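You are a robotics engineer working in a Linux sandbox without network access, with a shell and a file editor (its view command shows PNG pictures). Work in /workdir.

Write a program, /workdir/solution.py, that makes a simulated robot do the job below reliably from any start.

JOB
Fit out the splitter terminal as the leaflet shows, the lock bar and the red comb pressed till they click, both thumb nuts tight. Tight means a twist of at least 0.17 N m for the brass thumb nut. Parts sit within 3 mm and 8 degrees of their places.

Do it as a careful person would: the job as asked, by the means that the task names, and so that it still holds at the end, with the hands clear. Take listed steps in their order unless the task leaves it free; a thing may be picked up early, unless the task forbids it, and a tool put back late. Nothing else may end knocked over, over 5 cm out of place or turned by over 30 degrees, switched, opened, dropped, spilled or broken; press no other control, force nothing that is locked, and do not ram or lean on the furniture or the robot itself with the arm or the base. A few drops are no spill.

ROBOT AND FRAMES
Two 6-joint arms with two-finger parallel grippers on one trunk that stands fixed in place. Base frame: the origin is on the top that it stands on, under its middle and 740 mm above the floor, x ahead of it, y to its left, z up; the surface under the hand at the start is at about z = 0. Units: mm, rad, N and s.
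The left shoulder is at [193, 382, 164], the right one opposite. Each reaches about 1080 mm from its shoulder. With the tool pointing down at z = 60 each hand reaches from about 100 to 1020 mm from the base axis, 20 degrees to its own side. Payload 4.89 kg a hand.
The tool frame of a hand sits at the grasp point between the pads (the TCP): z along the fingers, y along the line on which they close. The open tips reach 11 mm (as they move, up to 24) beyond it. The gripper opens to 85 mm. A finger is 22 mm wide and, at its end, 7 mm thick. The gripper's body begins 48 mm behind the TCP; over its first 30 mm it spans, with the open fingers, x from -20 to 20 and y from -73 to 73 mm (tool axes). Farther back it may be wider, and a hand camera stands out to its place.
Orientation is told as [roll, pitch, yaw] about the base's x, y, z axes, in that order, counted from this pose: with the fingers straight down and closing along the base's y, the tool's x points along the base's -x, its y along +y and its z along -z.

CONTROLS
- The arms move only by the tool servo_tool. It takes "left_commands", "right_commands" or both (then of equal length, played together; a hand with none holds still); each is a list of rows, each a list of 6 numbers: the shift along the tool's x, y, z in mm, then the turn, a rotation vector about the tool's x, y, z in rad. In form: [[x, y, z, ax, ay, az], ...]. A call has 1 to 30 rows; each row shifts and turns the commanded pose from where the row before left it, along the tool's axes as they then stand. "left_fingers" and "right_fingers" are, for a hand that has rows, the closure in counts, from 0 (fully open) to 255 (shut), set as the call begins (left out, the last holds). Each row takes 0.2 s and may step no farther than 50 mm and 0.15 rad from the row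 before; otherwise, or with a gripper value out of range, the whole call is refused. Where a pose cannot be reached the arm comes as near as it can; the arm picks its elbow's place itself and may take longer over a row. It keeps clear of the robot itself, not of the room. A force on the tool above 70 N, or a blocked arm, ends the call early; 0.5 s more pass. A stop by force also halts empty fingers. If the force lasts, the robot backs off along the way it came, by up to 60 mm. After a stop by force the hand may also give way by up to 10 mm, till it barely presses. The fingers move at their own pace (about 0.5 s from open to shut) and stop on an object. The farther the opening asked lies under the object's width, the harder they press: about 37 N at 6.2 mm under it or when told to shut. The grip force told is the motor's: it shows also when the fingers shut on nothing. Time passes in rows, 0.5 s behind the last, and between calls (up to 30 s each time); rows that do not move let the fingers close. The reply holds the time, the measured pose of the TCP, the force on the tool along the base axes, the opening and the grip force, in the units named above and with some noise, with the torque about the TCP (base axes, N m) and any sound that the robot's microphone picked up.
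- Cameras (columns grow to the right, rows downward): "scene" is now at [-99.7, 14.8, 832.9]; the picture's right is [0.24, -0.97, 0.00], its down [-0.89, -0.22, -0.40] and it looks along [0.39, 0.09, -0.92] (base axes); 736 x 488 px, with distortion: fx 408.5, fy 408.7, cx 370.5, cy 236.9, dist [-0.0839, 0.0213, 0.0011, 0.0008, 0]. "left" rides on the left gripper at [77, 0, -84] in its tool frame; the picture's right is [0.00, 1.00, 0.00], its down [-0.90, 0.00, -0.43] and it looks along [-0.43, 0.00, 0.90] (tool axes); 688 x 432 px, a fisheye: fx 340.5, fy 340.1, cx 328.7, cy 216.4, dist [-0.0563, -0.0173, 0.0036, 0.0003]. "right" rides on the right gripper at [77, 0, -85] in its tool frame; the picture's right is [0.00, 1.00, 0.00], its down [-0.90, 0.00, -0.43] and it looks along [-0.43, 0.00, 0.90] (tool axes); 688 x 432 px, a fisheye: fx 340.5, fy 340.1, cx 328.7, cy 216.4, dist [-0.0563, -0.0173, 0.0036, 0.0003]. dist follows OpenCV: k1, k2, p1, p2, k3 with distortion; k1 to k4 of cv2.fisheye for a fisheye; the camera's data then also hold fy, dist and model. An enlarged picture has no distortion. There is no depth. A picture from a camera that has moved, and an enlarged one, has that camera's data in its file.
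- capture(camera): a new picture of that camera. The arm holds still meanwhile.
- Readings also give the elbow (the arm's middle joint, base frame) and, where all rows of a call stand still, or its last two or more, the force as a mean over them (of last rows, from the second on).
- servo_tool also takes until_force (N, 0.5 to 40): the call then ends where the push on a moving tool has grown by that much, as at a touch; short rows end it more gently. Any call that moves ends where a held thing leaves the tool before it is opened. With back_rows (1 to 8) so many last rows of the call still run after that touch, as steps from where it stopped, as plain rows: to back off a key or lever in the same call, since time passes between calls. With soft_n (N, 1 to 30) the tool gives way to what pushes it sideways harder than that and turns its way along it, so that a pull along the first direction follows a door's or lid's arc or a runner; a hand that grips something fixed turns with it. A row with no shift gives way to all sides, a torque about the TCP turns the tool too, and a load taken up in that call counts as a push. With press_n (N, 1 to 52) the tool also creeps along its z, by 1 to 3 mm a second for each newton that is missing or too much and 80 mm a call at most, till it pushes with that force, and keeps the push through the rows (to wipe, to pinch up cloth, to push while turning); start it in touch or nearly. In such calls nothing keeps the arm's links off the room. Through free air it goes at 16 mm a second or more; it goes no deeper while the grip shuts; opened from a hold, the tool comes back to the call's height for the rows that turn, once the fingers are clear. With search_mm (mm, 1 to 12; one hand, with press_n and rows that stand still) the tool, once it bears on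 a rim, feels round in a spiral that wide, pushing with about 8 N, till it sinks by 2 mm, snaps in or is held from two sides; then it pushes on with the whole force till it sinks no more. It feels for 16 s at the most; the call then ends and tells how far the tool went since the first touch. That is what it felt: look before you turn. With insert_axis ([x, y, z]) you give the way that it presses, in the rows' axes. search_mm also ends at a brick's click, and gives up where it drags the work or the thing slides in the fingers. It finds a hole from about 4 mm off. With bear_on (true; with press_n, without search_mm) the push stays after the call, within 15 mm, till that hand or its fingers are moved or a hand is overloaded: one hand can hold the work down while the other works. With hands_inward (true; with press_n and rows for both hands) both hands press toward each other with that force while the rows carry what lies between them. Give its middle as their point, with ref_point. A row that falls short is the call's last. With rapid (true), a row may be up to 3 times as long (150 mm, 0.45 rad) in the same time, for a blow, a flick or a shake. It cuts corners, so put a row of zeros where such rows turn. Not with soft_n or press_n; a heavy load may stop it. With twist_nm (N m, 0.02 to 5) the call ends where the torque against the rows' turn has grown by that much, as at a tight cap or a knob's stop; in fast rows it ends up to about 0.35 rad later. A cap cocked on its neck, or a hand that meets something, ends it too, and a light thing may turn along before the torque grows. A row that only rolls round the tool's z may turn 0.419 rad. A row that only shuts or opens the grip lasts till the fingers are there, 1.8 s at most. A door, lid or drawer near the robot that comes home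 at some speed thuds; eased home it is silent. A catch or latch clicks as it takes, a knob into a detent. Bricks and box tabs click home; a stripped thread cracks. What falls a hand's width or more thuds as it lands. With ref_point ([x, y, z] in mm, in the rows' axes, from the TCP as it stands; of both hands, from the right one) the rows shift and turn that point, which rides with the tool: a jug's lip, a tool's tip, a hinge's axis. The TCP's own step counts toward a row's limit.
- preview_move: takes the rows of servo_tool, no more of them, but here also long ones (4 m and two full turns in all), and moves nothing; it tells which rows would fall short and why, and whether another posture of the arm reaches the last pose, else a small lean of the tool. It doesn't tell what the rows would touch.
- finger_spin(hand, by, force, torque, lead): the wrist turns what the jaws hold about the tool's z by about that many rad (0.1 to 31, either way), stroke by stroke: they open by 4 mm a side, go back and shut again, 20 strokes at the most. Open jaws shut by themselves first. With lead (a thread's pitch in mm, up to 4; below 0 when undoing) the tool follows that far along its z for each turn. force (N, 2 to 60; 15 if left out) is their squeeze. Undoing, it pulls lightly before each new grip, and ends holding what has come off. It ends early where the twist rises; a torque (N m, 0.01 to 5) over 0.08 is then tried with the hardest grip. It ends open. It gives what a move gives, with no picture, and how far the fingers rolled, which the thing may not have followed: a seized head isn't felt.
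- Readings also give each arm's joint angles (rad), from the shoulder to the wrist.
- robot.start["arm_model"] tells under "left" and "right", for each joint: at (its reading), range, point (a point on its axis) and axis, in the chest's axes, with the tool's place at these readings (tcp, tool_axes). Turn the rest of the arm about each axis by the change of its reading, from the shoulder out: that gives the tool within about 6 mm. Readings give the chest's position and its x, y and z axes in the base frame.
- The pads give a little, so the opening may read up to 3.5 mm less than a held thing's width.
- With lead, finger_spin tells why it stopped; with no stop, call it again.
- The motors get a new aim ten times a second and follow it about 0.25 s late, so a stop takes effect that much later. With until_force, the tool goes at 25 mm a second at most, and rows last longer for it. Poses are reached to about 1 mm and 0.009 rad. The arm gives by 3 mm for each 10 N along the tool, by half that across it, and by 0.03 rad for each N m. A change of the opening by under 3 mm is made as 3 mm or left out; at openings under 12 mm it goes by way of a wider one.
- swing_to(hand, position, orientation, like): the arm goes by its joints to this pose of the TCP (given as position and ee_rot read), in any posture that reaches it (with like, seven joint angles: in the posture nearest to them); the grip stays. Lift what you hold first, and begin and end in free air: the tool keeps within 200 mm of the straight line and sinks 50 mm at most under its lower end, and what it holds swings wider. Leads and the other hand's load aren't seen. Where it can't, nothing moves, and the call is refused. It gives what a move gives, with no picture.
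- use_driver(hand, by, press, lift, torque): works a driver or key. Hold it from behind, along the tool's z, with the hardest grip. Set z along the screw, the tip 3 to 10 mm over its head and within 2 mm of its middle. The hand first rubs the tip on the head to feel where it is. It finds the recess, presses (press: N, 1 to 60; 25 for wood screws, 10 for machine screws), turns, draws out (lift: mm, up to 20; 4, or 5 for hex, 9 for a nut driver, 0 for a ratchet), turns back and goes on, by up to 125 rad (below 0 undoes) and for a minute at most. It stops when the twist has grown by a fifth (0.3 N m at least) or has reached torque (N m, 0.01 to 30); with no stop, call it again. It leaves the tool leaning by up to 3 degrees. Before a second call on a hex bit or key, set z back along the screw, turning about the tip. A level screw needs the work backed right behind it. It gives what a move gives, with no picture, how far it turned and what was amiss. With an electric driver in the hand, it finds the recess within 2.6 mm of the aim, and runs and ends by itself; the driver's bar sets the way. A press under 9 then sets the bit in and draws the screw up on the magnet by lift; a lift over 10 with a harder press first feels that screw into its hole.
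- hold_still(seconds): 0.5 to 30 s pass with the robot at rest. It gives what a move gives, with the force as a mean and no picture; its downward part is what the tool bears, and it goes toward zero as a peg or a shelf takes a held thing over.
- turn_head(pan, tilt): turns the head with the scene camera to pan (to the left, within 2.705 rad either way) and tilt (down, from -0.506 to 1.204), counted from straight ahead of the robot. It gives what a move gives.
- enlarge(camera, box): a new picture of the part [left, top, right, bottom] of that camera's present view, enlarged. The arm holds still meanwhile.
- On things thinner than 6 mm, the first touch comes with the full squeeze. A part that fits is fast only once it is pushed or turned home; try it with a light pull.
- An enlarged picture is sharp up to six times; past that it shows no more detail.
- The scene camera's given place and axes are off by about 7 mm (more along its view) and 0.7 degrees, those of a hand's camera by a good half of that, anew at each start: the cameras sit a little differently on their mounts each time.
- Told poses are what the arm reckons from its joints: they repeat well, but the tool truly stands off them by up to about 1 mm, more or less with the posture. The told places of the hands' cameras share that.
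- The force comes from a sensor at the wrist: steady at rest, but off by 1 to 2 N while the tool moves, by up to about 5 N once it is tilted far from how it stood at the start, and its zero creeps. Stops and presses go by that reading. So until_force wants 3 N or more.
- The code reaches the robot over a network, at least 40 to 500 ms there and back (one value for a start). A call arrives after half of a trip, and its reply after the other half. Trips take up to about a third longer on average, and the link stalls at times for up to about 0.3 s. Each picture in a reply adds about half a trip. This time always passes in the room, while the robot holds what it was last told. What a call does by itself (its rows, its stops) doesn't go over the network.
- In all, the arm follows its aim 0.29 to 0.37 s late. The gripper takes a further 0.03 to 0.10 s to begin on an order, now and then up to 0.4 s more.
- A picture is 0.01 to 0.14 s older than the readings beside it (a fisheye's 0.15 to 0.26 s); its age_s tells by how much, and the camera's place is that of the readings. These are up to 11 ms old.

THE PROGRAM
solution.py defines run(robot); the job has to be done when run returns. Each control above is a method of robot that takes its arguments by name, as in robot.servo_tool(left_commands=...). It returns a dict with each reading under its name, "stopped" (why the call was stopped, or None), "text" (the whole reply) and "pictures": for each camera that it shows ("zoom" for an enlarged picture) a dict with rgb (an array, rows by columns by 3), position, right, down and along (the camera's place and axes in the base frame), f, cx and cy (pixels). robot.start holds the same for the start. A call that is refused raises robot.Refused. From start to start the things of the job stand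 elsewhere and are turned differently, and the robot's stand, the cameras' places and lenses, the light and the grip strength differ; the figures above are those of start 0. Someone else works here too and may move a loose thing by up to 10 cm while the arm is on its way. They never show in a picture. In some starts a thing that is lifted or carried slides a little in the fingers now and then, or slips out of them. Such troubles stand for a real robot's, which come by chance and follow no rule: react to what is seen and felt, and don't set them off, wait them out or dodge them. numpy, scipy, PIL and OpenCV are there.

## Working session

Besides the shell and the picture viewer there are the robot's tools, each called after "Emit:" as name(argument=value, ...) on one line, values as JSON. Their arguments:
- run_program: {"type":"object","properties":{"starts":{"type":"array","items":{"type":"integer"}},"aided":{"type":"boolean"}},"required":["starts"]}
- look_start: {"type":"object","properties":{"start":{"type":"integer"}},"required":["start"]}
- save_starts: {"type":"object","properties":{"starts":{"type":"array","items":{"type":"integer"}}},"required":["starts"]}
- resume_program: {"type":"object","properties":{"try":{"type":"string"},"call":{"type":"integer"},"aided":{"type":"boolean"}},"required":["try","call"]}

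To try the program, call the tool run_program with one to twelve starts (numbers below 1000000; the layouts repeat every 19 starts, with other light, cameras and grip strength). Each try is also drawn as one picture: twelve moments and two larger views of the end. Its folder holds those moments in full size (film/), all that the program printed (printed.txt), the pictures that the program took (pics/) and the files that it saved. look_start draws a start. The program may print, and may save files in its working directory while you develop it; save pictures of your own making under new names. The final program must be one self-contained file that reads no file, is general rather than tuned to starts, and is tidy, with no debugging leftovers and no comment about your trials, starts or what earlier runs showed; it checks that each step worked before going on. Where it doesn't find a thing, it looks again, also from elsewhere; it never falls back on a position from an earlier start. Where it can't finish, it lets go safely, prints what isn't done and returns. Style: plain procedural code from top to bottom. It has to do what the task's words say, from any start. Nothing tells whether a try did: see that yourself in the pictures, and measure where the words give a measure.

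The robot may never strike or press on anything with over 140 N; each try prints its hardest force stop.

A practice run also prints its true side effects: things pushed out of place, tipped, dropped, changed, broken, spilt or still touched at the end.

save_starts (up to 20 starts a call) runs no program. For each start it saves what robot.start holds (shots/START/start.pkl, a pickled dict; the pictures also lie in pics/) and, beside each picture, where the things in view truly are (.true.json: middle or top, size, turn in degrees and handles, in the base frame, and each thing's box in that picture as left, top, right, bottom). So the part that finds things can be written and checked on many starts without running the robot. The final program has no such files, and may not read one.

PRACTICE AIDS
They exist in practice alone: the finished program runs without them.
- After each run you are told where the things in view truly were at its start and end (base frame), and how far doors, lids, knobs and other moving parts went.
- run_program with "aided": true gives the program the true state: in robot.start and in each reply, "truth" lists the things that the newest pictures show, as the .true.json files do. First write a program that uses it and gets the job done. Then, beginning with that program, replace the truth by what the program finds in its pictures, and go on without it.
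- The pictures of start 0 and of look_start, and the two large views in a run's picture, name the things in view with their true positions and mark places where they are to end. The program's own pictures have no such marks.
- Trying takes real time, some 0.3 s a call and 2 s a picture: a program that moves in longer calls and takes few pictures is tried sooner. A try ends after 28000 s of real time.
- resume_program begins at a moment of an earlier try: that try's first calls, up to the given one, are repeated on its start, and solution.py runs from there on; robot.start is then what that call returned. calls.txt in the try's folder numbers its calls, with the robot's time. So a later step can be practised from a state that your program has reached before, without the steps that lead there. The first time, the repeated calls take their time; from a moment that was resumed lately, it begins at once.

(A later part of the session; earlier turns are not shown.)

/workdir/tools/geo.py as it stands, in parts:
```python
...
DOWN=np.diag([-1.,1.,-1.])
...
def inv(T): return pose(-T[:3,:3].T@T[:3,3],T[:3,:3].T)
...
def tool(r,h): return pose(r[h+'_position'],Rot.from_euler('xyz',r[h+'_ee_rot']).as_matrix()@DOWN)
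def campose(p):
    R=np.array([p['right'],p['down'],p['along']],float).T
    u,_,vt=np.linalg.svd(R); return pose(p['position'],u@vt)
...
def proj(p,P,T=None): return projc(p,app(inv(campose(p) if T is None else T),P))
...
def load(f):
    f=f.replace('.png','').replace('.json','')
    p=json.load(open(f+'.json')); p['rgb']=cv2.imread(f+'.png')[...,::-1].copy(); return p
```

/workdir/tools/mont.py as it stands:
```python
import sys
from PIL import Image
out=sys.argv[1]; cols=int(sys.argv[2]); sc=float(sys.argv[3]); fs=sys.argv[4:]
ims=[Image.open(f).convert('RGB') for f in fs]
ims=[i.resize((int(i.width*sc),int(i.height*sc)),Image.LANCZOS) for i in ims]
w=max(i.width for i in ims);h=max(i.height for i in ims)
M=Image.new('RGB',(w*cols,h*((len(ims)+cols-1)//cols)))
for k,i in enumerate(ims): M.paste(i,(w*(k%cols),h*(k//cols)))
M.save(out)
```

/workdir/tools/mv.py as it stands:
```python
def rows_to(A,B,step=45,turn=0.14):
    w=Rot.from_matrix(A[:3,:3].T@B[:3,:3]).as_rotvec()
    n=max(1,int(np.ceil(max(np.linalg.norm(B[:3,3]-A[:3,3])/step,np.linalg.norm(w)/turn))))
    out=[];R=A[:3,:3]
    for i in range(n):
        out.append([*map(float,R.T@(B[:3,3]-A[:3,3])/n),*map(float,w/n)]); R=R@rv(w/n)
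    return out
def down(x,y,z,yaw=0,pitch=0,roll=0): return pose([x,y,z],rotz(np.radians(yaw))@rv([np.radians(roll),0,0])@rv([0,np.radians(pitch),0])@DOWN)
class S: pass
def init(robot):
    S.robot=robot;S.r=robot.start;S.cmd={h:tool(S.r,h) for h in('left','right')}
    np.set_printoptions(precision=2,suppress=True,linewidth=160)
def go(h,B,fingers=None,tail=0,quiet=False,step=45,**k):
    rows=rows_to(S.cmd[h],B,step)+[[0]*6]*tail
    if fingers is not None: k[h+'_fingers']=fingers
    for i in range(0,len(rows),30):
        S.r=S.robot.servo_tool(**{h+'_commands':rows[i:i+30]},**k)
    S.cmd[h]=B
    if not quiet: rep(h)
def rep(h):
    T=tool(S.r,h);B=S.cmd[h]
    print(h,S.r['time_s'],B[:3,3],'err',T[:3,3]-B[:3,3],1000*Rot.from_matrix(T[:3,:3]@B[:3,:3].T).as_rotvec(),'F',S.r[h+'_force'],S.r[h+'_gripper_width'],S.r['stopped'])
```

Emit:
run_program(starts=[0])

```text
start 0: the program ran to its end; ended at 60 s after 86 calls; force stops 0; side effects: none; picture: runs/003_start0/film.png
truly, at the start (base frame, mm): black splitter block middle [367.0, 321.0, 7.0], turned 76.0 degrees; green duplex adapter middle [204.0, 509.0, 5.0], turned 152.0 degrees; green duplex adapter middle [169.0, 364.0, 5.0], turned 51.0 degrees; green duplex adapter middle [121.0, 235.0, 5.0], turned 17.0 degrees; green duplex adapter middle [266.0, 648.0, 5.0], turned -1.0 degrees; blue duplex adapter middle [304.0, 584.0, 5.0], turned -170.0 degrees; blue duplex adapter middle [118.0, 39.0, 5.0], turned 71.0 degrees; routing drum middle [399.0, 438.0, 10.0], turned -151.0 degrees; cable grommet middle [9.0, 201.0, 8.0], turned 78.0 degrees; tray spacer middle [472.0, -168.0, 9.0], turned -99.0 degrees; routing drum middle [467.0, 550.0, 10.0], turned 18.0 degrees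; cable grommet middle [254.0, 320.0, 8.0], turned 130.0 degrees; tray spacer middle [216.0, -224.0, 9.0], turned -40.0 degrees; cream splice cassette middle [80.0, -146.0, 6.0], turned -85.0 degrees; clear cassette cover middle [307.0, -137.0, 8.0], turned -87.0 degrees; orange lock bar middle [387.0, 110.0, 5.0], turned -84.0 degrees
truly, at the end (base frame, mm): black splitter block middle [367.0, 321.0, 7.0], turned 76.0 degrees; green duplex adapter middle [204.0, 509.0, 5.0], turned 152.0 degrees; green duplex adapter middle [169.0, 364.0, 5.0], turned 51.0 degrees; green duplex adapter middle [121.0, 235.0, 5.0], turned 17.0 degrees; green duplex adapter middle [266.0, 648.0, 5.0], turned -1.0 degrees; blue duplex adapter middle [304.0, 584.0, 5.0], turned -170.0 degrees; blue duplex adapter middle [118.0, 39.0, 5.0], turned 71.0 degrees; routing drum middle [399.0, 438.0, 10.0], turned -151.0 degrees; cable grommet middle [9.0, 201.0, 8.0], turned 78.0 degrees; tray spacer middle [472.0, -168.0, 9.0], turned -99.0 degrees; routing drum middle [467.0, 550.0, 10.0], turned 18.0 degrees; cable grommet middle [254.0, 320.0, 8.0], turned 130.0 degrees; tray spacer middle [216.0, -224.0, 9.0], turned -40.0 degrees; cream splice cassette middle [80.0, -146.0, 6.0], turned -85.0 degrees; clear cassette cover middle [307.0, -137.0, 8.0], turned -87.0 degrees; orange lock bar middle [387.0, 110.0, 5.0], turned -84.0 degrees
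] err [0.1 0.2 0.1] [ 2.  2. -3.] F [0.1, 0.5, -0.2] 85.2 None
right 19.7 [300.2 100.2 150. ] err [0.3 0.4 0.1] [ 2.  2. -3.] F [0.2, 0.4, -0.4] 85.2 None
right 20.6 [300. 100. 150.] err [-0.5  0.2  0. ] [ 2.  2. -3.] F [0.1, 0.2, 0.1] 85.2 None
right 21.5 [300. 100. 150.] err [-0.2 -0.6  0. ] [1.99 2.01 1.51] F [-0.7, -0.4, 0.2] 85.2 None
right 22.3 [300. 100. 150.] err [-0.3 -0.5  0. ] [ 1.99  2.01 -1.98] F [-0.3, -0.5, 0.3] 85.2 None
right 23.2 [300. 100. 150.] err [-0.2 -0.5  0. ] [1.99 1.02 3.53] F [-0.3, 0.3, 0.3] 85.2 None
right 24.1 [300. 100. 150.] err [-0.2 -0.5  0. ] [ 1.98  1.03 -3.45] F [-0.3, 0.0, 0.4] 85.2 None
right 25.0 [300. 100. 150.] err [-0.2 -0.5  0. ] [1.99 1.02 3.53] F [0.0, 0.3, 0.5] 85.2 None
right 25.9 [300. 100. 150.] err [-0.2 -0.5  0. ] [ 1.99  2.01 -1.98] F [0.2, 0.0, -0.1] 85.2 None
right 26.7 [300. 100. 150.] err [-0.2 -0.5  0. ] [1.99 2.01 1.51] F [0.3, 0.0, 0.2] 85.2 None
right 27.6 [300. 100. 150.] err [-0.2 -0.5  0. ] [1.99 2.   5.  ] F [0.0, 0.3, 0.0] 85.2 None
right 28.5 [300. 100. 150.] err [-0.2 -0.5  0. ] [1.99 2.   5.  ] F [0.2, 0.0, -0.2] 85.2 None
right 29.4 [300. 100. 150.] err [-0.2 -0.5  0. ] [1.99 2.   5.  ] F [0.1, 0.0, 0.2] 85.2 None
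right 30.2 [300. 100. 150.] err [-0.2 -0.5  0. ] [1.99 2.   5.  ] F [-0.1, 0.1, 0.0] 85.2 None
right 31.3 [290. 130. 170.] err [-0.4 -0.3  0. ] [1.99 2.   5.  ] F [0.0, -0.5, -0.3] 85.2 None
right 33.3 [260. 200.  70.] err [-0.2 -0.4  0. ] [-0.  2.  5.] F [-0.4, -0.6, 0.4] 85.2 None
right 35.6 [260.  60.  70.] err [-0.2 -0.2 -0.1] [3.99 2.01 5.  ] F [-0.3, 0.0, -0.2] 85.2 None
right 37.8 [330. 200.  70.] err [-0.6 -0.3  0.1] [-0.  2.  5.] F [-0.7, 0.4, 0.3] 85.2 None
right 40.0 [330.  60.  70.] err [ 0.4 -0.2  0.3] [3.99 2.01 5.  ] F [-0.4, 0.2, -0.4] 85.2 None
right 43.4 [270. 160. 120.] err [-0.7  0.5 -0.1] [ 1.63 -2.31  3.73] F [-1.0, 0.6, -0.7] 85.2 None
right 46.9 [270. 130. 120.] err [-0.7 -0.2  0.3] [ 3.76 -1.36  3.47] F [-0.1, 0.7, -0.3] 85.2 None
right 50.3 [270. 130. 120.] err [-0.7 -0.2  0. ] [-1.33 -1.8  -0.26] F [0.0, 0.1, 0.1] 85.2 None
right 53.7 [270. 130. 120.] err [-0.1  0.4 -0.2] [-0. -2. -2.] F [-0.5, 0.3, 0.1] 85.2 None
right 57.1 [270. 100. 120.] err [-0.4 -0.1  0.1] [ 1.62  2.32 -1.73] F [-0.3, 0.6, -0.1] 85.2 None
right 59.6 [270. 130. 120.] err [  0.9 -15.5   0.2] [  0.26   2.87 693.52] F [-0.3, 0.1, -0.2] 85.2 None
1.70 times; it has an f, cx and cy of its own dict_keys(['stopped', 'text', '1.70 times; it has an f, cx and cy of its own', 'pictures'])
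```

```bash
cd /workdir; head -42 runs/003_start0/printed.txt | cut -c1-130; ls runs/003_start0/pics | grep png | tr '\n' ' '; P=runs/003_start0/pics; F=($(ls $P/*.png | tail -n +4)); python3 tools/mont.py v/a.png 2 1 ${F[@]:0:8}
```

```text
left 1.9 [420. 560. 340.] err [-0.6  0.1 -0.6] [ 4.  2. -0.] F [-0.5, -0.4, 0.1] 85.2 None
right 3.2 [400. -50. 290.] err [-0.1  0.1 -0.2] [ 5.   -2.01 -3.99] F [0.1, 0.3, 0.1] 85.2 None
right 5.1 [300. 100. 150.] err [-0.5 -0.5  0. ] [-2.  0. -4.] F [-0.6, -0.3, 0.3] 85.2 None
right 6.1 [300. 100. 150.] err [-0.2 -0.8  0.2] [ 2.  2. -3.] F [-0.6, -0.4, 0.3] 85.2 None
right 7.2 [300. 100. 150.] err [-0.2 -0.8  0.2] [ 2.  2. -3.] F [-0.6, -0.3, 0.3] 85.2 None
right 8.3 [300. 100. 150.] err [-0.2 -0.8  0.2] [ 2.  2. -3.] F [-0.3, -0.3, 0.6] 85.2 None
time_s: 8.3
left_position: [419.2, 560.6, 339.6]
left_ee_rot: [0.0, 0.0, 0.0]
left_force: [-0.3, -0.4, -0.4]
left_mean force: [-0.1, -0.16, -0.38]
left_moment: [0.06, -0.04, 0.0]
left_gripper_width: 85.2
left_grip_force: 0.0
left_joint angles: [-0.728, -0.311, 0.0, 1.848, 1.538, 1.571, -0.73]
left_elbow: [-32.9, 328.1, 569.2]
right_position: [299.8, 99.2, 150.2]
right_ee_rot: [0.002, 0.002, -0.003]
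right_force: [-0.3, -0.3, 0.6]
right_mean force: [-0.52, -0.29, 0.37]
right_moment: [0.05, -0.05, -0.01]
right_gripper_width: 85.2
right_grip_force: 0.0
right_joint angles: [0.901, 0.26, 0.0, 1.796, 2.056, 1.569, 0.904]
right_elbow: [122.1, -329.9, 575.0]
chest position: [0.1, -0.1, 164.0]
chest axes: [[1.0, 0.0, 0.0], [0.0, 1.0, 0.0], [0.0, 0.0, 1.0]]
head pan, tilt: [0.239, 1.161]
right 9.2 [300.2 100.2 150. ] err [-0.4 -1.   0.2] [ 2.  2. -3.] F [-0.2, -0.2, 0.4] 85.2 None
right 10.0 [300.4 100.4 150. ] err [-0.1  0.2  0.2] [ 2.  2. -3.] F [0.1, -0.3, -0.2] 85.2 None
right 10.9 [300.6 100.6 150. ] err [-0.3  0.   0.2] [ 2.  2. -3.] F [0.2, 0.0, 0.2] 85.2 None
right 11.8 [300.8 100.8 150. ] err [-0.5 -0.2  0.2] [ 2.  2. -3.] F [-0.1, -0.2, 0.4] 85.2 None
right 12.7 [301. 101. 150.] err [-0.7 -0.4  0.2] [ 2.  2. -3.] F [0.3, -0.2, -0.1] 85.2 None
right 13.6 [301.5 101.5 150. ] err [-0.2 -0.7  0.1] [ 2.  2. -3.] F [-0.4, -0.2, -0.2] 85.2 None
right 14.4 [302. 102. 150.] err [0.1 0.  0. ] [ 2.  2. -3.] F [0.0, 0.2, 0.1] 85.2 None
right 15.3 [301.5 101.5 150. ] err [-0.3  0.2 -0.1] [ 2.  2. -3.] F [-0.1, 0.0, 0.3] 85.2 None
right 16.2 [301. 101. 150.] err [ 0.4 -0.2  0.2] [ 2.  2. -3.] F [-0.3, 0.4, 0.0] 85.2 None
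right 17.1 [300.8 100.8 150. ] err [-0.4 -0.2  0.1] [ 2.  2. -3.] F [0.2, 0.5, 0.1] 85.2 None
right 17.9 [300.6 100.6 150. ] err [-0.1  0.   0.1] [ 2.  2. -3.] F [0.4, 0.1, 0.3] 85.2 None
right 18.8 [300.4 100.4 150. ] err [0.1 0.2 0.1] [ 2.  2. -3.] F [0.1, 0.5, -0.2] 85.2 None
right 19.7 [300.2 100.2 150. ] err [0.3 0.4 0.1] [ 2.  2. -3.] F [0.2, 0.4, -0.4] 85.2 None
right 20.6 [300. 100. 150.] err [-0.5  0.2  0. ] [ 2.  2. -3.] F [0.1, 0.2, 0.1] 85.2 None
000_left.png 000_right.png 000_scene.png 038_right.png 039_zoom.png 040_zoom.png 041_zoom.png 044_right.png 045_zoom.png 046_zoom.png 047_zoom.png 049_right.png 050_zoom.png 051_zoom.png 052_zoom.png 055_right.png 056_zoom.png 057_zoom.png 058_zoom.png 060_right.png 061_zoom.png 062_zoom.png 063_zoom.png 066_right.png 067_zoom.png 068_zoom.png 069_zoom.png 071_right.png 072_zoom.png 073_zoom.png 074_zoom.png 077_right.png 078_zoom.png 079_zoom.png 080_zoom.png 082_right.png 083_zoom.png 084_zoom.png 085_zoom.png 088_right.png 089_zoom.png 090_zoom.png 091_zoom.png 093_right.png 094_zoom.png 095_zoom.png 096_zoom.png 
```

View /workdir/v/a.png

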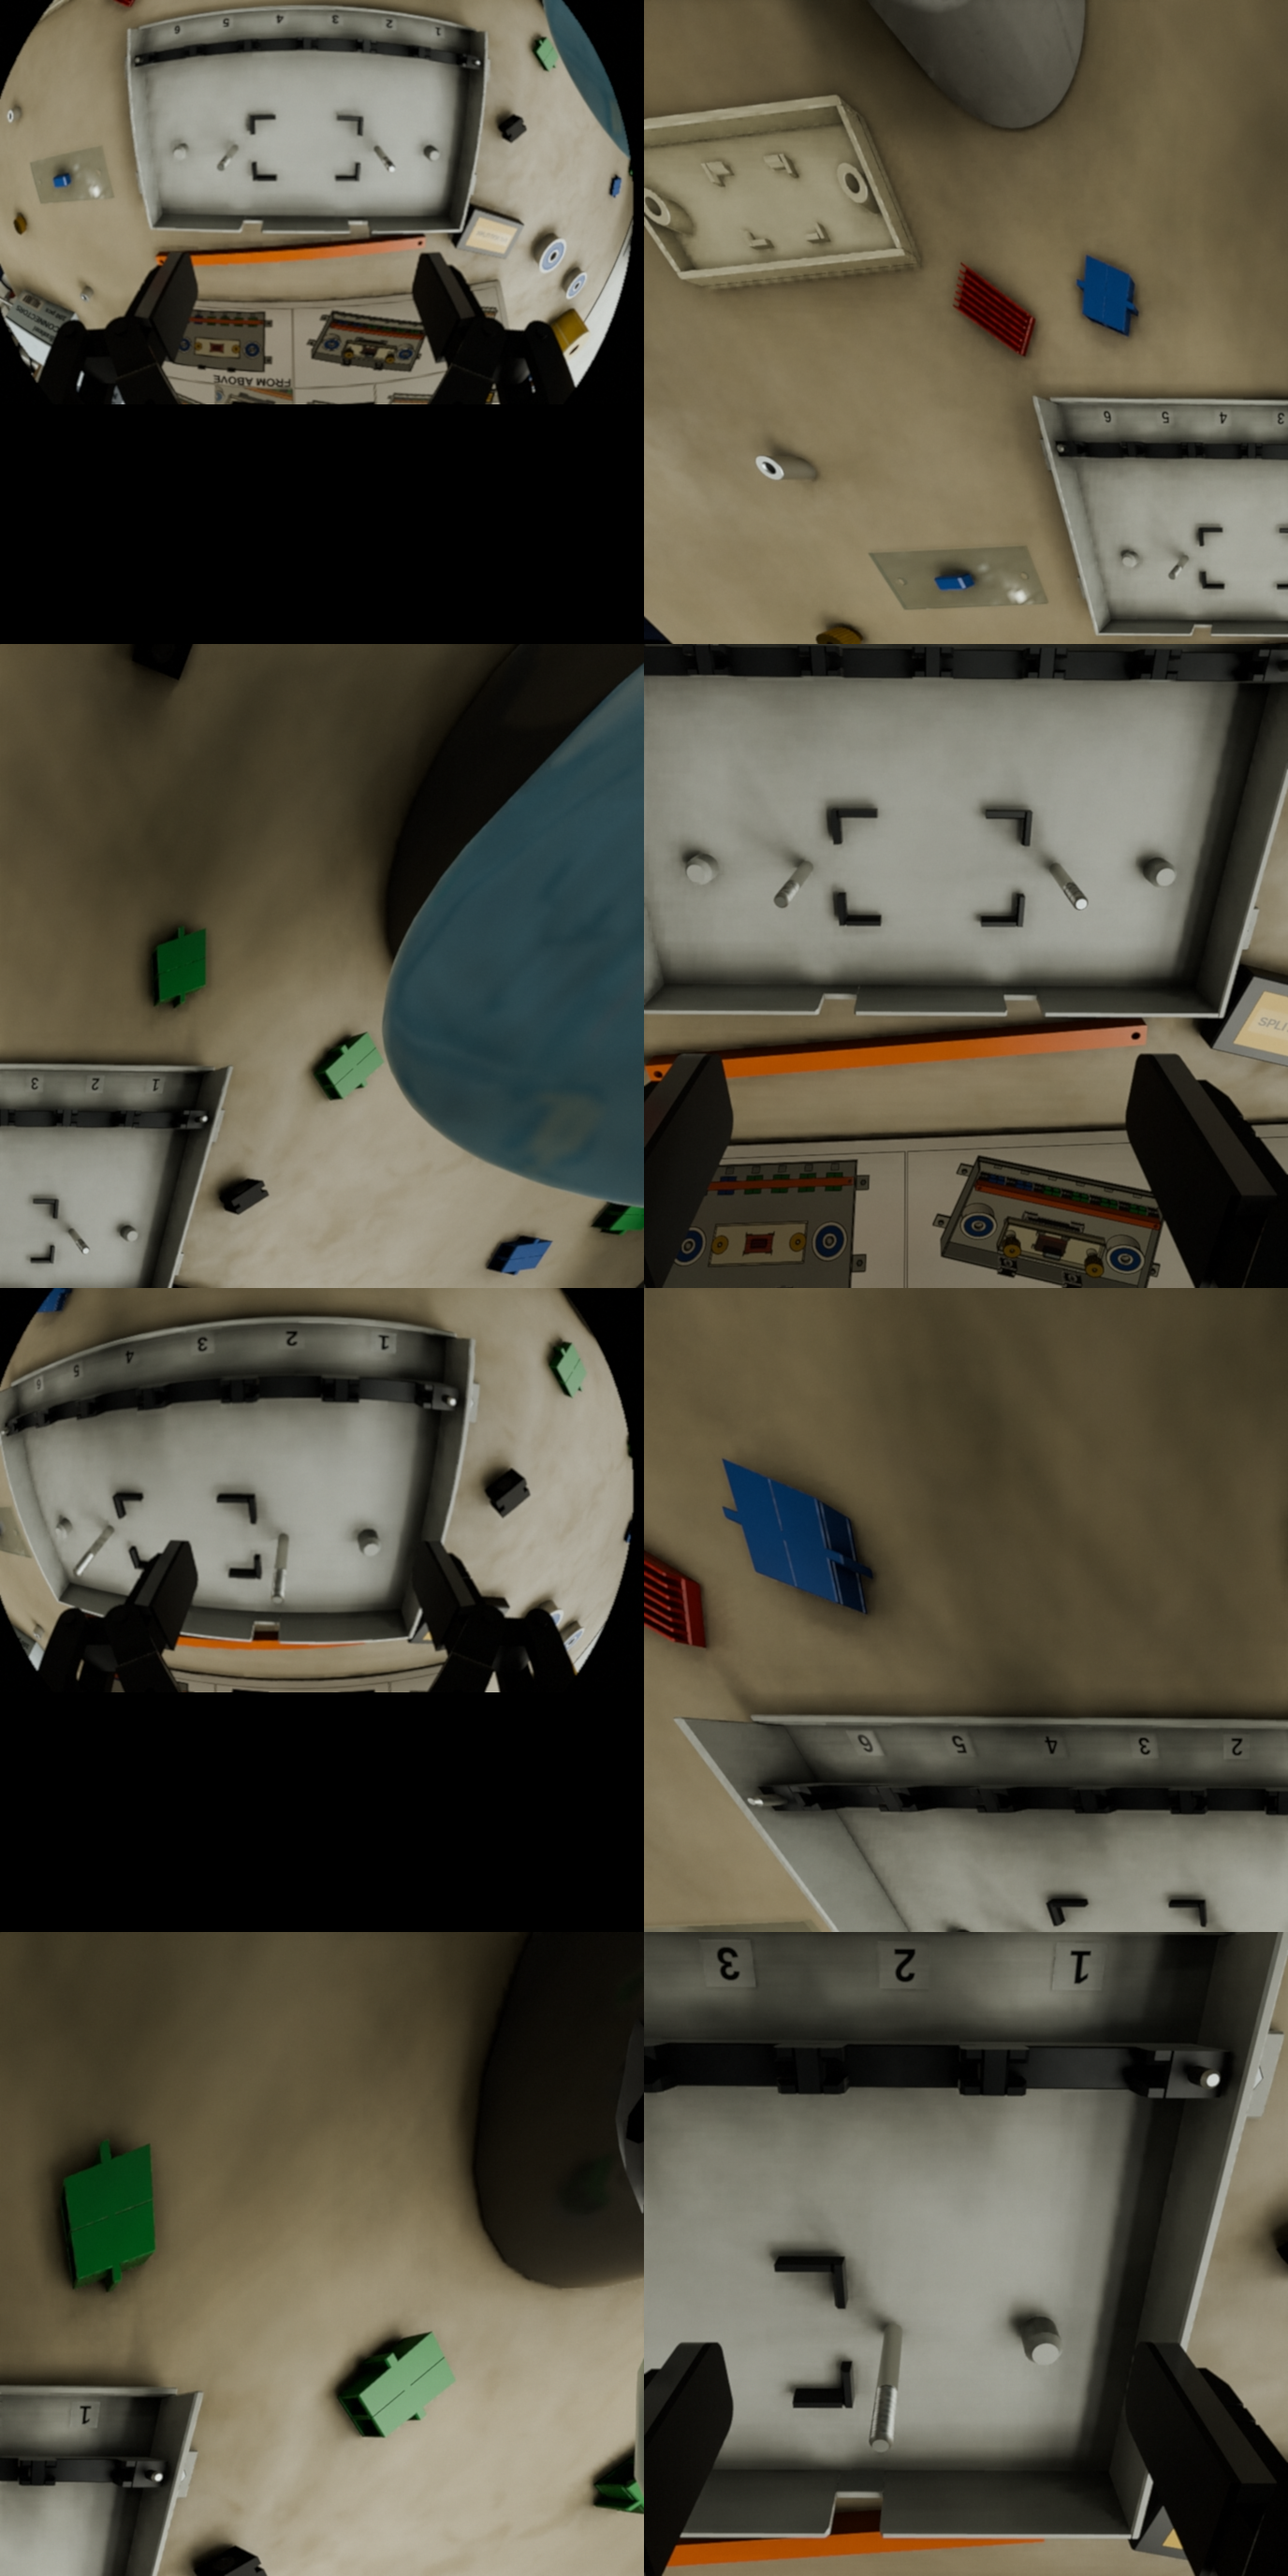

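```bash
cd /workdir; cat > exp.py <<'E'
import pickle
def run(robot):
    init(robot)
    go('right',down(400,-50,290))
    go('right',down(300,50,150),tail=3)
    log=[]
    def step(tag,B):
        go('right',B,quiet=True,tail=1); T=tool(S.r,'right')
        log.append((tag,B,T,S.r['right_joint angles']))
    for d in list(range(0,16))+list(range(14,-1,-1)): step('x',down(300+d*.2,50,150))
    for d in list(range(0,16))+list(range(14,-1,-2)): step('y',down(300,50+d*.2,150))
    for d in list(range(0,12)): step('z',down(300,50,150+d*.2))
    for d in list(range(0,12))+list(range(10,-1,-1)): step('yaw',down(300,50,150,d*.1))
    for d in list(range(0,10)): step('pitch',down(300,50,150,0,d*.1))
    for d in list(range(0,16)): step('x45',down(250+d*.2,-50,150,40))
    for k in range(3):
        go('right',down(320+k*13.3,-20,170,k*17),quiet=True); step('rep',down(300,50,150))
    pickle.dump(log,open('log.pkl','wb'))
E
cat tools/geo.py tools/mv.py exp.py > solution.py
```

```text
(no output)
```

Emit:
run_program(starts=[0])

```text
start 0: the program ran to its end; ended at 139 s after 124 calls; force stops 0; side effects: none; picture: runs/004_start0/film.png
truly, at the start (base frame, mm): black splitter block middle [367.0, 321.0, 7.0], turned 76.0 degrees; green duplex adapter middle [204.0, 509.0, 5.0], turned 152.0 degrees; green duplex adapter middle [169.0, 364.0, 5.0], turned 51.0 degrees; green duplex adapter middle [121.0, 235.0, 5.0], turned 17.0 degrees; green duplex adapter middle [266.0, 648.0, 5.0], turned -1.0 degrees; blue duplex adapter middle [304.0, 584.0, 5.0], turned -170.0 degrees; blue duplex adapter middle [118.0, 39.0, 5.0], turned 71.0 degrees; routing drum middle [399.0, 438.0, 10.0], turned -151.0 degrees; cable grommet middle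 [9.0, 201.0, 8.0], turned 78.0 degrees; tray spacer middle [472.0, -168.0, 9.0], turned -99.0 degrees; routing drum middle [467.0, 550.0, 10.0], turned 18.0 degrees; cable grommet middle [254.0, 320.0, 8.0], turned 130.0 degrees; tray spacer middle [216.0, -224.0, 9.0], turned -40.0 degrees; cream splice cassette middle [80.0, -146.0, 6.0], turned -85.0 degrees; clear cassette cover middle [307.0, -137.0, 8.0], turned -87.0 degrees; orange lock bar middle [387.0, 110.0, 5.0], turned -84.0 degrees
truly, at the end (base frame, mm): black splitter block middle [367.0, 321.0, 7.0], turned 76.0 degrees; green duplex adapter middle [204.0, 509.0, 5.0], turned 152.0 degrees; green duplex adapter middle [169.0, 364.0, 5.0], turned 51.0 degrees; green duplex adapter middle [121.0, 235.0, 5.0], turned 17.0 degrees; green duplex adapter middle [266.0, 648.0, 5.0], turned -1.0 degrees; blue duplex adapter middle [304.0, 584.0, 5.0], turned -170.0 degrees; blue duplex adapter middle [118.0, 39.0, 5.0], turned 71.0 degrees; routing drum middle [399.0, 438.0, 10.0], turned -151.0 degrees; cable grommet middle [9.0, 201.0, 8.0], turned 78.0 degrees; tray spacer middle [472.0, -168.0, 9.0], turned -99.0 degrees; routing drum middle [467.0, 550.0, 10.0], turned 18.0 degrees; cable grommet middle [254.0, 320.0, 8.0], turned 130.0 degrees; tray spacer middle [216.0, -224.0, 9.0], turned -40.0 degrees; cream splice cassette middle [80.0, -146.0, 6.0], turned -85.0 degrees; clear cassette cover middle [307.0, -137.0, 8.0], turned -87.0 degrees; orange lock bar middle [387.0, 110.0, 5.0], turned -84.0 degrees
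right 1.3 [400. -50. 290.] err [-0.4 -0.4 -0.1] [ 5.   -2.01 -2.99] F [-0.6, 0.5, 0.5] 85.2 None
right 3.6 [300.  50. 150.] err [-0.3  0.  -0.4] [ 2.  1. -3.] F [0.1, 0.1, 0.4] 85.2 None
```

```bash
cd /workdir; R=$(ls -d runs/* | tail -1); ls $R; python3 - <<E
import sys,glob; sys.path.insert(0,'tools')
from geo import *
import pickle
L=pickle.load(open(glob.glob('$R/**/log.pkl',recursive=True)[0],'rb'))
last=None
for tag,B,T,q in L:
    e=lambda M:1000*Rot.from_matrix(M[:3,:3]@DOWN).as_euler('xyz')
    s=' '.join('%.1f'%v for v in T[:3,3])+' | '+' '.join('%.0f'%v for v in e(T))
    if last is None or np.abs(T[:3,3]-last[:3,3]).max()>.25 or np.abs(e(T)-e(last)).max()>1.5 or tag=='rep':
        print(tag,' '.join('%.1f'%v for v in B[:3,3]),' '.join('%.0f'%v for v in e(B)),'->',s)
        last=T
E
```

```text
calls.txt
film
film.png
log.pkl
pics
printed.txt
solution.py
x 300.0 50.0 150.0 0 0 0 -> 299.7 49.9 149.7 | 2 1 -3
x 300.4 50.0 150.0 0 0 0 -> 300.7 50.3 149.6 | 2 1 -3
x 301.4 50.0 150.0 0 0 0 -> 302.0 49.4 149.6 | 2 1 -3
x 302.4 50.0 150.0 0 0 0 -> 302.9 49.6 149.6 | 2 1 -3
x 302.0 50.0 150.0 0 0 0 -> 302.0 49.5 149.6 | 2 1 -3
x 301.0 50.0 150.0 0 0 0 -> 300.6 50.3 149.3 | 2 1 -3
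x 300.0 50.0 150.0 0 0 0 -> 299.6 50.1 149.7 | 2 1 -3
y 300.0 51.0 150.0 0 0 0 -> 300.3 51.1 149.3 | 2 1 -3
y 300.0 52.0 150.0 0 0 0 -> 300.3 52.4 149.5 | 2 1 -3
y 300.0 53.0 150.0 0 0 0 -> 299.8 53.3 149.3 | 2 1 -3
y 300.0 52.4 150.0 0 0 0 -> 300.4 52.1 149.4 | 2 1 -3
y 300.0 51.6 150.0 0 0 0 -> 300.5 51.3 149.4 | 2 1 -3
y 300.0 50.4 150.0 0 0 0 -> 299.5 49.9 150.4 | 2 1 -3
z 300.0 50.0 151.2 0 0 0 -> 299.7 49.9 151.5 | 2 1 -3
z 300.0 50.0 152.2 0 0 0 -> 299.6 50.0 152.2 | 2 1 -3
yaw 300.0 50.0 150.0 0 0 0 -> 299.9 50.2 150.4 | 2 1 -3
yaw 300.0 50.0 150.0 0 0 2 -> 299.9 50.2 150.4 | 2 2 5
yaw 300.0 50.0 150.0 0 0 10 -> 299.9 50.2 150.3 | 2 2 14
yaw 300.0 50.0 150.0 0 0 19 -> 299.9 50.2 150.3 | 2 1 23
yaw 300.0 50.0 150.0 0 0 16 -> 299.9 50.2 150.2 | 2 2 14
yaw 300.0 50.0 150.0 0 0 7 -> 299.9 50.2 150.2 | 1 2 5
pitch 300.0 50.0 150.0 0 9 0 -> 300.0 50.2 150.2 | -0 11 5
x45 250.0 -50.0 150.0 0 0 698 -> 250.1 -50.7 149.7 | -2 -4 703
x45 250.2 -50.0 150.0 0 0 698 -> 250.0 -50.5 149.6 | -2 -2 702
x45 250.6 -50.0 150.0 0 0 698 -> 251.0 -50.1 149.6 | -2 -2 702
x45 251.4 -50.0 150.0 0 0 698 -> 252.2 -50.0 149.7 | -2 -2 702
x45 252.4 -50.0 150.0 0 0 698 -> 253.0 -49.9 149.5 | -2 -2 702
rep 300.0 50.0 150.0 0 0 0 -> 300.0 50.7 150.5 | -3 -2 4
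rep 300.0 50.0 150.0 0 0 0 -> 300.1 50.7 149.9 | 4 -2 -2
rep 300.0 50.0 150.0 0 0 0 -> 300.2 50.7 149.9 | -2 -2 2
```

```bash
cd /workdir; cat >> tools/mv.py <<'E'
def zoom(h,P,rad,tag=None):
    p=S.robot.start['pictures'][h]
    C=tool(S.r,h)@inv(tool(S.robot.start,h))@campose(p)
    d=np.array([[i,j,k] for i in(-1,1) for j in(-1,1) for k in (-.3,.3)])*rad*.75
    uv=proj(p,np.array(P)+d,C); c=(uv.min(0)+uv.max(0))/2; s=max(np.ptp(uv,axis=0).max()/2,20)
    b=np.r_[c-s,c+s].clip(0,[688,432,688,432])
    r=S.robot.enlarge(camera=h,box=[int(v) for v in b]); z=r['pictures']['zoom']; z['tool']=tool(S.r,h); z['hand']=h; z['P']=P
    if tag: pickle.dump(z,open(tag+'.pkl','wb'))
    return z
def view(h,P,yaw,z,ahead,rad,tag):
    a=np.radians(yaw); go(h,down(P[0]+ahead*np.cos(a),P[1]+ahead*np.sin(a),z,yaw),tail=2,quiet=True); rep(h); zoom(h,P,rad,tag)
import pickle
E
cat > exp.py <<'E'
def run(robot):
    init(robot)
    go('left',down(400,600,300))
    for n,P,r in (('green',(266,648,5),30),('drum',(399,438,10),42),('split',(367,321,7),55)):
        if n=='split': go('left',down(400,400,150))
        view('left',P,0 if n!='split' else 60,55,77 if n!='split' else 60,r,n+'0'); view('left',P,-70,55,-10,r,n+'1')
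    go('left',down(400,450,200)); go('left',down(420,560,340))
    go('right',down(400,-50,290)); go('right',down(300,100,150))
    for n,P,r,ys in (('grom',(254,320,8),22,(40,120)),('post',(214,149,12),24,(0,90)),('endpost',(214,5,12),26,(0,-90)),('notch',(356,85,22),24,(0,70)),('stud',(292,71,25),45,(0,90)),('peg',(293,25,10),22,(0,90)),('bar',(400,-18,5),20,(70,10)),('comb',(132,-36,5),32,(90,140)),('cass',(80,-146,6),85,(0,60)),('cover',(307,-137,5),85,(0,80)),('nut',(377,-275,9),24,(0,80)),('spacer',(472,-168,9),18,(0,50))):
        z=75 if n in('stud','peg','post','notch','endpost','bar') else 55
        go('right',down(*S.cmd['right'][:2,3],90,ys[0]),quiet=True)
        view('right',P,ys[0],z,77 if n not in('notch','bar') else 30,r,n+'0'); view('right',P,ys[1],z,-25,r,n+'1')
    go('right',down(330,-150,200)); 
    for k,c in enumerate((0,60,120,180,230,255)):
        go('right',down(330,-150,200),fingers=c,tail=4); print(c,S.r['right_gripper_width'],S.r['right_grip_force'])
        z=robot.enlarge(camera='right',box=[170,150,490,430])['pictures']['zoom']; z['tool']=tool(S.r,'right'); z['w']=S.r['right_gripper_width']; pickle.dump(z,open(f'fing{k}.pkl','wb'))
E
cat tools/geo.py tools/mv.py exp.py > solution.py
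```

```text
(no output)
```

Emit:
run_program(starts=[0])

```text
start 0: the program crashed; ended at 39 s after 26 calls; force stops 0; side effects: none; picture: runs/005_start0/film.png
truly, at the start (base frame, mm): black splitter block middle [367.0, 321.0, 7.0], turned 76.0 degrees; green duplex adapter middle [204.0, 509.0, 5.0], turned 152.0 degrees; green duplex adapter middle [169.0, 364.0, 5.0], turned 51.0 degrees; green duplex adapter middle [121.0, 235.0, 5.0], turned 17.0 degrees; green duplex adapter middle [266.0, 648.0, 5.0], turned -1.0 degrees; blue duplex adapter middle [304.0, 584.0, 5.0], turned -170.0 degrees; blue duplex adapter middle [118.0, 39.0, 5.0], turned 71.0 degrees; routing drum middle [399.0, 438.0, 10.0], turned -151.0 degrees; cable grommet middle [9.0, 201.0, 8.0], turned 78.0 degrees; tray spacer middle [472.0, -168.0, 9.0], turned -99.0 degrees; routing drum middle [467.0, 550.0, 10.0], turned 18.0 degrees; cable grommet middle [254.0, 320.0, 8.0], turned 130.0 degrees; tray spacer middle [216.0, -224.0, 9.0], turned -40.0 degrees; cream splice cassette middle [80.0, -146.0, 6.0], turned -85.0 degrees; clear cassette cover middle [307.0, -137.0, 8.0], turned -87.0 degrees; orange lock bar middle [387.0, 110.0, 5.0], turned -84.0 degrees
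truly, at the end (base frame, mm): black splitter block middle [367.0, 321.0, 7.0], turned 76.0 degrees; green duplex adapter middle [204.0, 509.0, 5.0], turned 152.0 degrees; green duplex adapter middle [169.0, 364.0, 5.0], turned 51.0 degrees; green duplex adapter middle [121.0, 235.0, 5.0], turned 17.0 degrees; green duplex adapter middle [266.0, 648.0, 5.0], turned -1.0 degrees; blue duplex adapter middle [304.0, 584.0, 5.0], turned -170.0 degrees; blue duplex adapter middle [118.0, 39.0, 5.0], turned 71.0 degrees; routing drum middle [399.0, 438.0, 10.0], turned -151.0 degrees; cable grommet middle [9.0, 201.0, 8.0], turned 78.0 degrees; tray spacer middle [472.0, -168.0, 9.0], turned -99.0 degrees; routing drum middle [467.0, 550.0, 10.0], turned 18.0 degrees; cable grommet middle [254.0, 320.0, 8.0], turned 130.0 degrees; tray spacer middle [216.0, -224.0, 9.0], turned -40.0 degrees; cream splice cassette middle [80.0, -146.0, 6.0], turned -85.0 degrees; clear cassette cover middle [307.0, -137.0, 8.0], turned -87.0 degrees; orange lock bar middle [387.0, 110.0, 5.0], turned -84.0 degrees
2 None
left 7.0 [262.58 657.4   55.  ] err [-0.48 -0.3  -0.3 ] [-3.5   0.86 -1.27] F [0.6, -0.3, -0.1] 85.2 None
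left 10.0 [476. 438.  55.] err [-1.   0.1 -0.2] [ 0. -1.  4.] F [0.1, 0.2, 0.3] 85.2 None
left 13.1 [395.58 447.4   55.  ] err [-0.88  0.2  -0.3 ] [ 0.    0.   -0.27] F [0.5, 0.2, 0.0] 85.2 None
left 15.7 [400. 400. 150.] err [-0.6  0.3  0.2] [ 4.   -0.01 -4.  ] F [-0.3, -0.3, 0.0] 85.2 None
left 18.4 [397.   372.96  55.  ] err [-0.5   0.54  0.2 ] [2.73 0.73 1.8 ] F [0.7, -0.1, 0.3] 85.2 None
left 23.0 [363.58 330.4   55.  ] err [-0.98 -0.6  -0.2 ] [ 3.58 -4.02 -2.27] F [0.3, 0.2, -0.4] 85.2 None
left 25.8 [400. 450. 200.] err [-0.7  0.   0.4] [ 2. -2. -2.] F [0.1, 0.3, 0.2] 85.2 None
left 27.3 [420. 560. 340.] err [-0.9 -0.2  0.3] [ 2. -2. -2.] F [0.1, -0.8, 0.0] 85.2 None
right 28.6 [400. -50. 290.] err [-0.1 -0.1 -0.1] [ 5.   -2.01 -3.99] F [-0.1, 0.0, -0.1] 85.2 None
right 30.4 [300. 100. 150.] err [-0.6 -0.1 -0.2] [-2.  0. -3.] F [-0.2, 0.0, -0.3] 85.2 None
right 34.2 [312.99 369.49  55.  ] err [ -1.59 -31.09   3.9 ] [-2.3  -1.93  1.87] F [-0.8, -0.6, 0.3] 85.2 None
right 35.6 [266.5  298.35  55.  ] err [33.1  22.45  5.  ] [    4.19    -2.09 -1043.4 ] F [0.2, 0.1, 0.5] 85.2 None
right 38.9 [291. 149.  75.] err [124.1  73.9 -25.5] [ -0.85  -3.58 710.  ] F [-0.5, 0.2, -0.7] 85.2 None
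Traceback (most recent call last):
  File "solution.py", line 82, in run
    view('right',P,ys[0],z,77 if n not in('notch','bar') else 30,r,n+'0'); view('right',P,ys[1],z,-25,r,n+'1')
    ~~~~^^^^^^^^^^^^^^^^^^^^^^^^^^^^^^^^^^^^^^^^^^^^^^^^^^^^^^^^^^^^^^^^^
  File "solution.py", line 69, in view
    a=np.radians(yaw); go(h,down(P[0]+ahead*np.cos(a),P[1]+ahead*np.sin(a),z,yaw),tail=2,quiet=True); rep(h); zoom(h,P,rad,tag)
                                                                                                              ~~~~^^^^^^^^^^^^^
  File "solution.py", line 65, in zoom
    r=S.robot.enlarge(camera=h,box=[int(v) for v in b]); z=r['pictures']['zoom']; z['tool']=tool(S.r,h); z['hand']=h; z['P']=P
Refused: the box must be [left, top, right, bottom]
```

```bash
cd /workdir; cat > tools/pm.py <<'E'
import sys,pickle,numpy as np,cv2
out=sys.argv[1];cols=int(sys.argv[2]);size=int(sys.argv[3]);g=float(sys.argv[4])
ims=[]
for f in sys.argv[5:]:
    im=pickle.load(open(f,'rb'))['rgb'][...,::-1] if f.endswith('pkl') else cv2.imread(f)
    im=(255*(im/255.)**g).astype(np.uint8); im=cv2.resize(im,(size,int(size*im.shape[0]/im.shape[1])),interpolation=cv2.INTER_AREA)
    cv2.putText(im,f.split('/')[-1][:-4],(3,14),0,.5,(0,255,255),1); ims.append(im)
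h=max(i.shape[0] for i in ims); M=np.zeros((h*((len(ims)+cols-1)//cols),size*cols,3),np.uint8)
for k,i in enumerate(ims): M[h*(k//cols):h*(k//cols)+i.shape[0],size*(k%cols):size*(k%cols+1)]=i
cv2.imwrite(out,M)
E
R=$(ls -d runs/* | tail -1); cut -c1-100 $R/printed.txt | head -20; python3 tools/pm.py v/a.png 4 420 0.6 $R/{green,drum,split,grom,post,endpost}[01].pkl;  python3 tools/pm.py v/b.png 4 420 0.6 $R/{notch,stud,peg,bar,comb,cass,cover,nut}[01].pkl
```

```text
left 1.7 [400. 600. 300.] err [-0.5 -0.1 -0.2] [ 4.  2. -0.] F [-0.3, -0.2, 0.4] 85.2 None
left 4.0 [343. 648.  55.] err [-0.9  0.  -0.2] [0. 0. 0.] F [-0.3, -0.6, 0.4] 85.2 None
left 7.0 [262.58 657.4   55.  ] err [-0.48 -0.3  -0.3 ] [-3.5   0.86 -1.27] F [0.6, -0.3, -0.1] 85.2
left 10.0 [476. 438.  55.] err [-1.   0.1 -0.2] [ 0. -1.  4.] F [0.1, 0.2, 0.3] 85.2 None
left 13.1 [395.58 447.4   55.  ] err [-0.88  0.2  -0.3 ] [ 0.    0.   -0.27] F [0.5, 0.2, 0.0] 85.2 
left 15.7 [400. 400. 150.] err [-0.6  0.3  0.2] [ 4.   -0.01 -4.  ] F [-0.3, -0.3, 0.0] 85.2 None
left 18.4 [397.   372.96  55.  ] err [-0.5   0.54  0.2 ] [2.73 0.73 1.8 ] F [0.7, -0.1, 0.3] 85.2 No
left 23.0 [363.58 330.4   55.  ] err [-0.98 -0.6  -0.2 ] [ 3.58 -4.02 -2.27] F [0.3, 0.2, -0.4] 85.2
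left 25.8 [400. 450. 200.] err [-0.7  0.   0.4] [ 2. -2. -2.] F [0.1, 0.3, 0.2] 85.2 None
left 27.3 [420. 560. 340.] err [-0.9 -0.2  0.3] [ 2. -2. -2.] F [0.1, -0.8, 0.0] 85.2 None
right 28.6 [400. -50. 290.] err [-0.1 -0.1 -0.1] [ 5.   -2.01 -3.99] F [-0.1, 0.0, -0.1] 85.2 None
right 30.4 [300. 100. 150.] err [-0.6 -0.1 -0.2] [-2.  0. -3.] F [-0.2, 0.0, -0.3] 85.2 None
right 34.2 [312.99 369.49  55.  ] err [ -1.59 -31.09   3.9 ] [-2.3  -1.93  1.87] F [-0.8, -0.6, 0.3]
right 35.6 [266.5  298.35  55.  ] err [33.1  22.45  5.  ] [    4.19    -2.09 -1043.4 ] F [0.2, 0.1, 
right 38.9 [291. 149.  75.] err [124.1  73.9 -25.5] [ -0.85  -3.58 710.  ] F [-0.5, 0.2, -0.7] 85.2 
Traceback (most recent call last):
  File "/workdir/tools/pm.py", line 5, in <module>
    im=pickle.load(open(f,'rb'))['rgb'][...,::-1] if f.endswith('pkl') else cv2.imread(f)
                   ~~~~^^^^^^^^
FileNotFoundError: [Errno 2] No such file or directory: 'runs/005_start0/post[01].pkl'
Traceback (most recent call last):
  File "/workdir/tools/pm.py", line 5, in <module>
    im=pickle.load(open(f,'rb'))['rgb'][...,::-1] if f.endswith('pkl') else cv2.imread(f)
                   ~~~~^^^^^^^^
FileNotFoundError: [Errno 2] No such file or directory: 'runs/005_start0/notch[01].pkl'
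```

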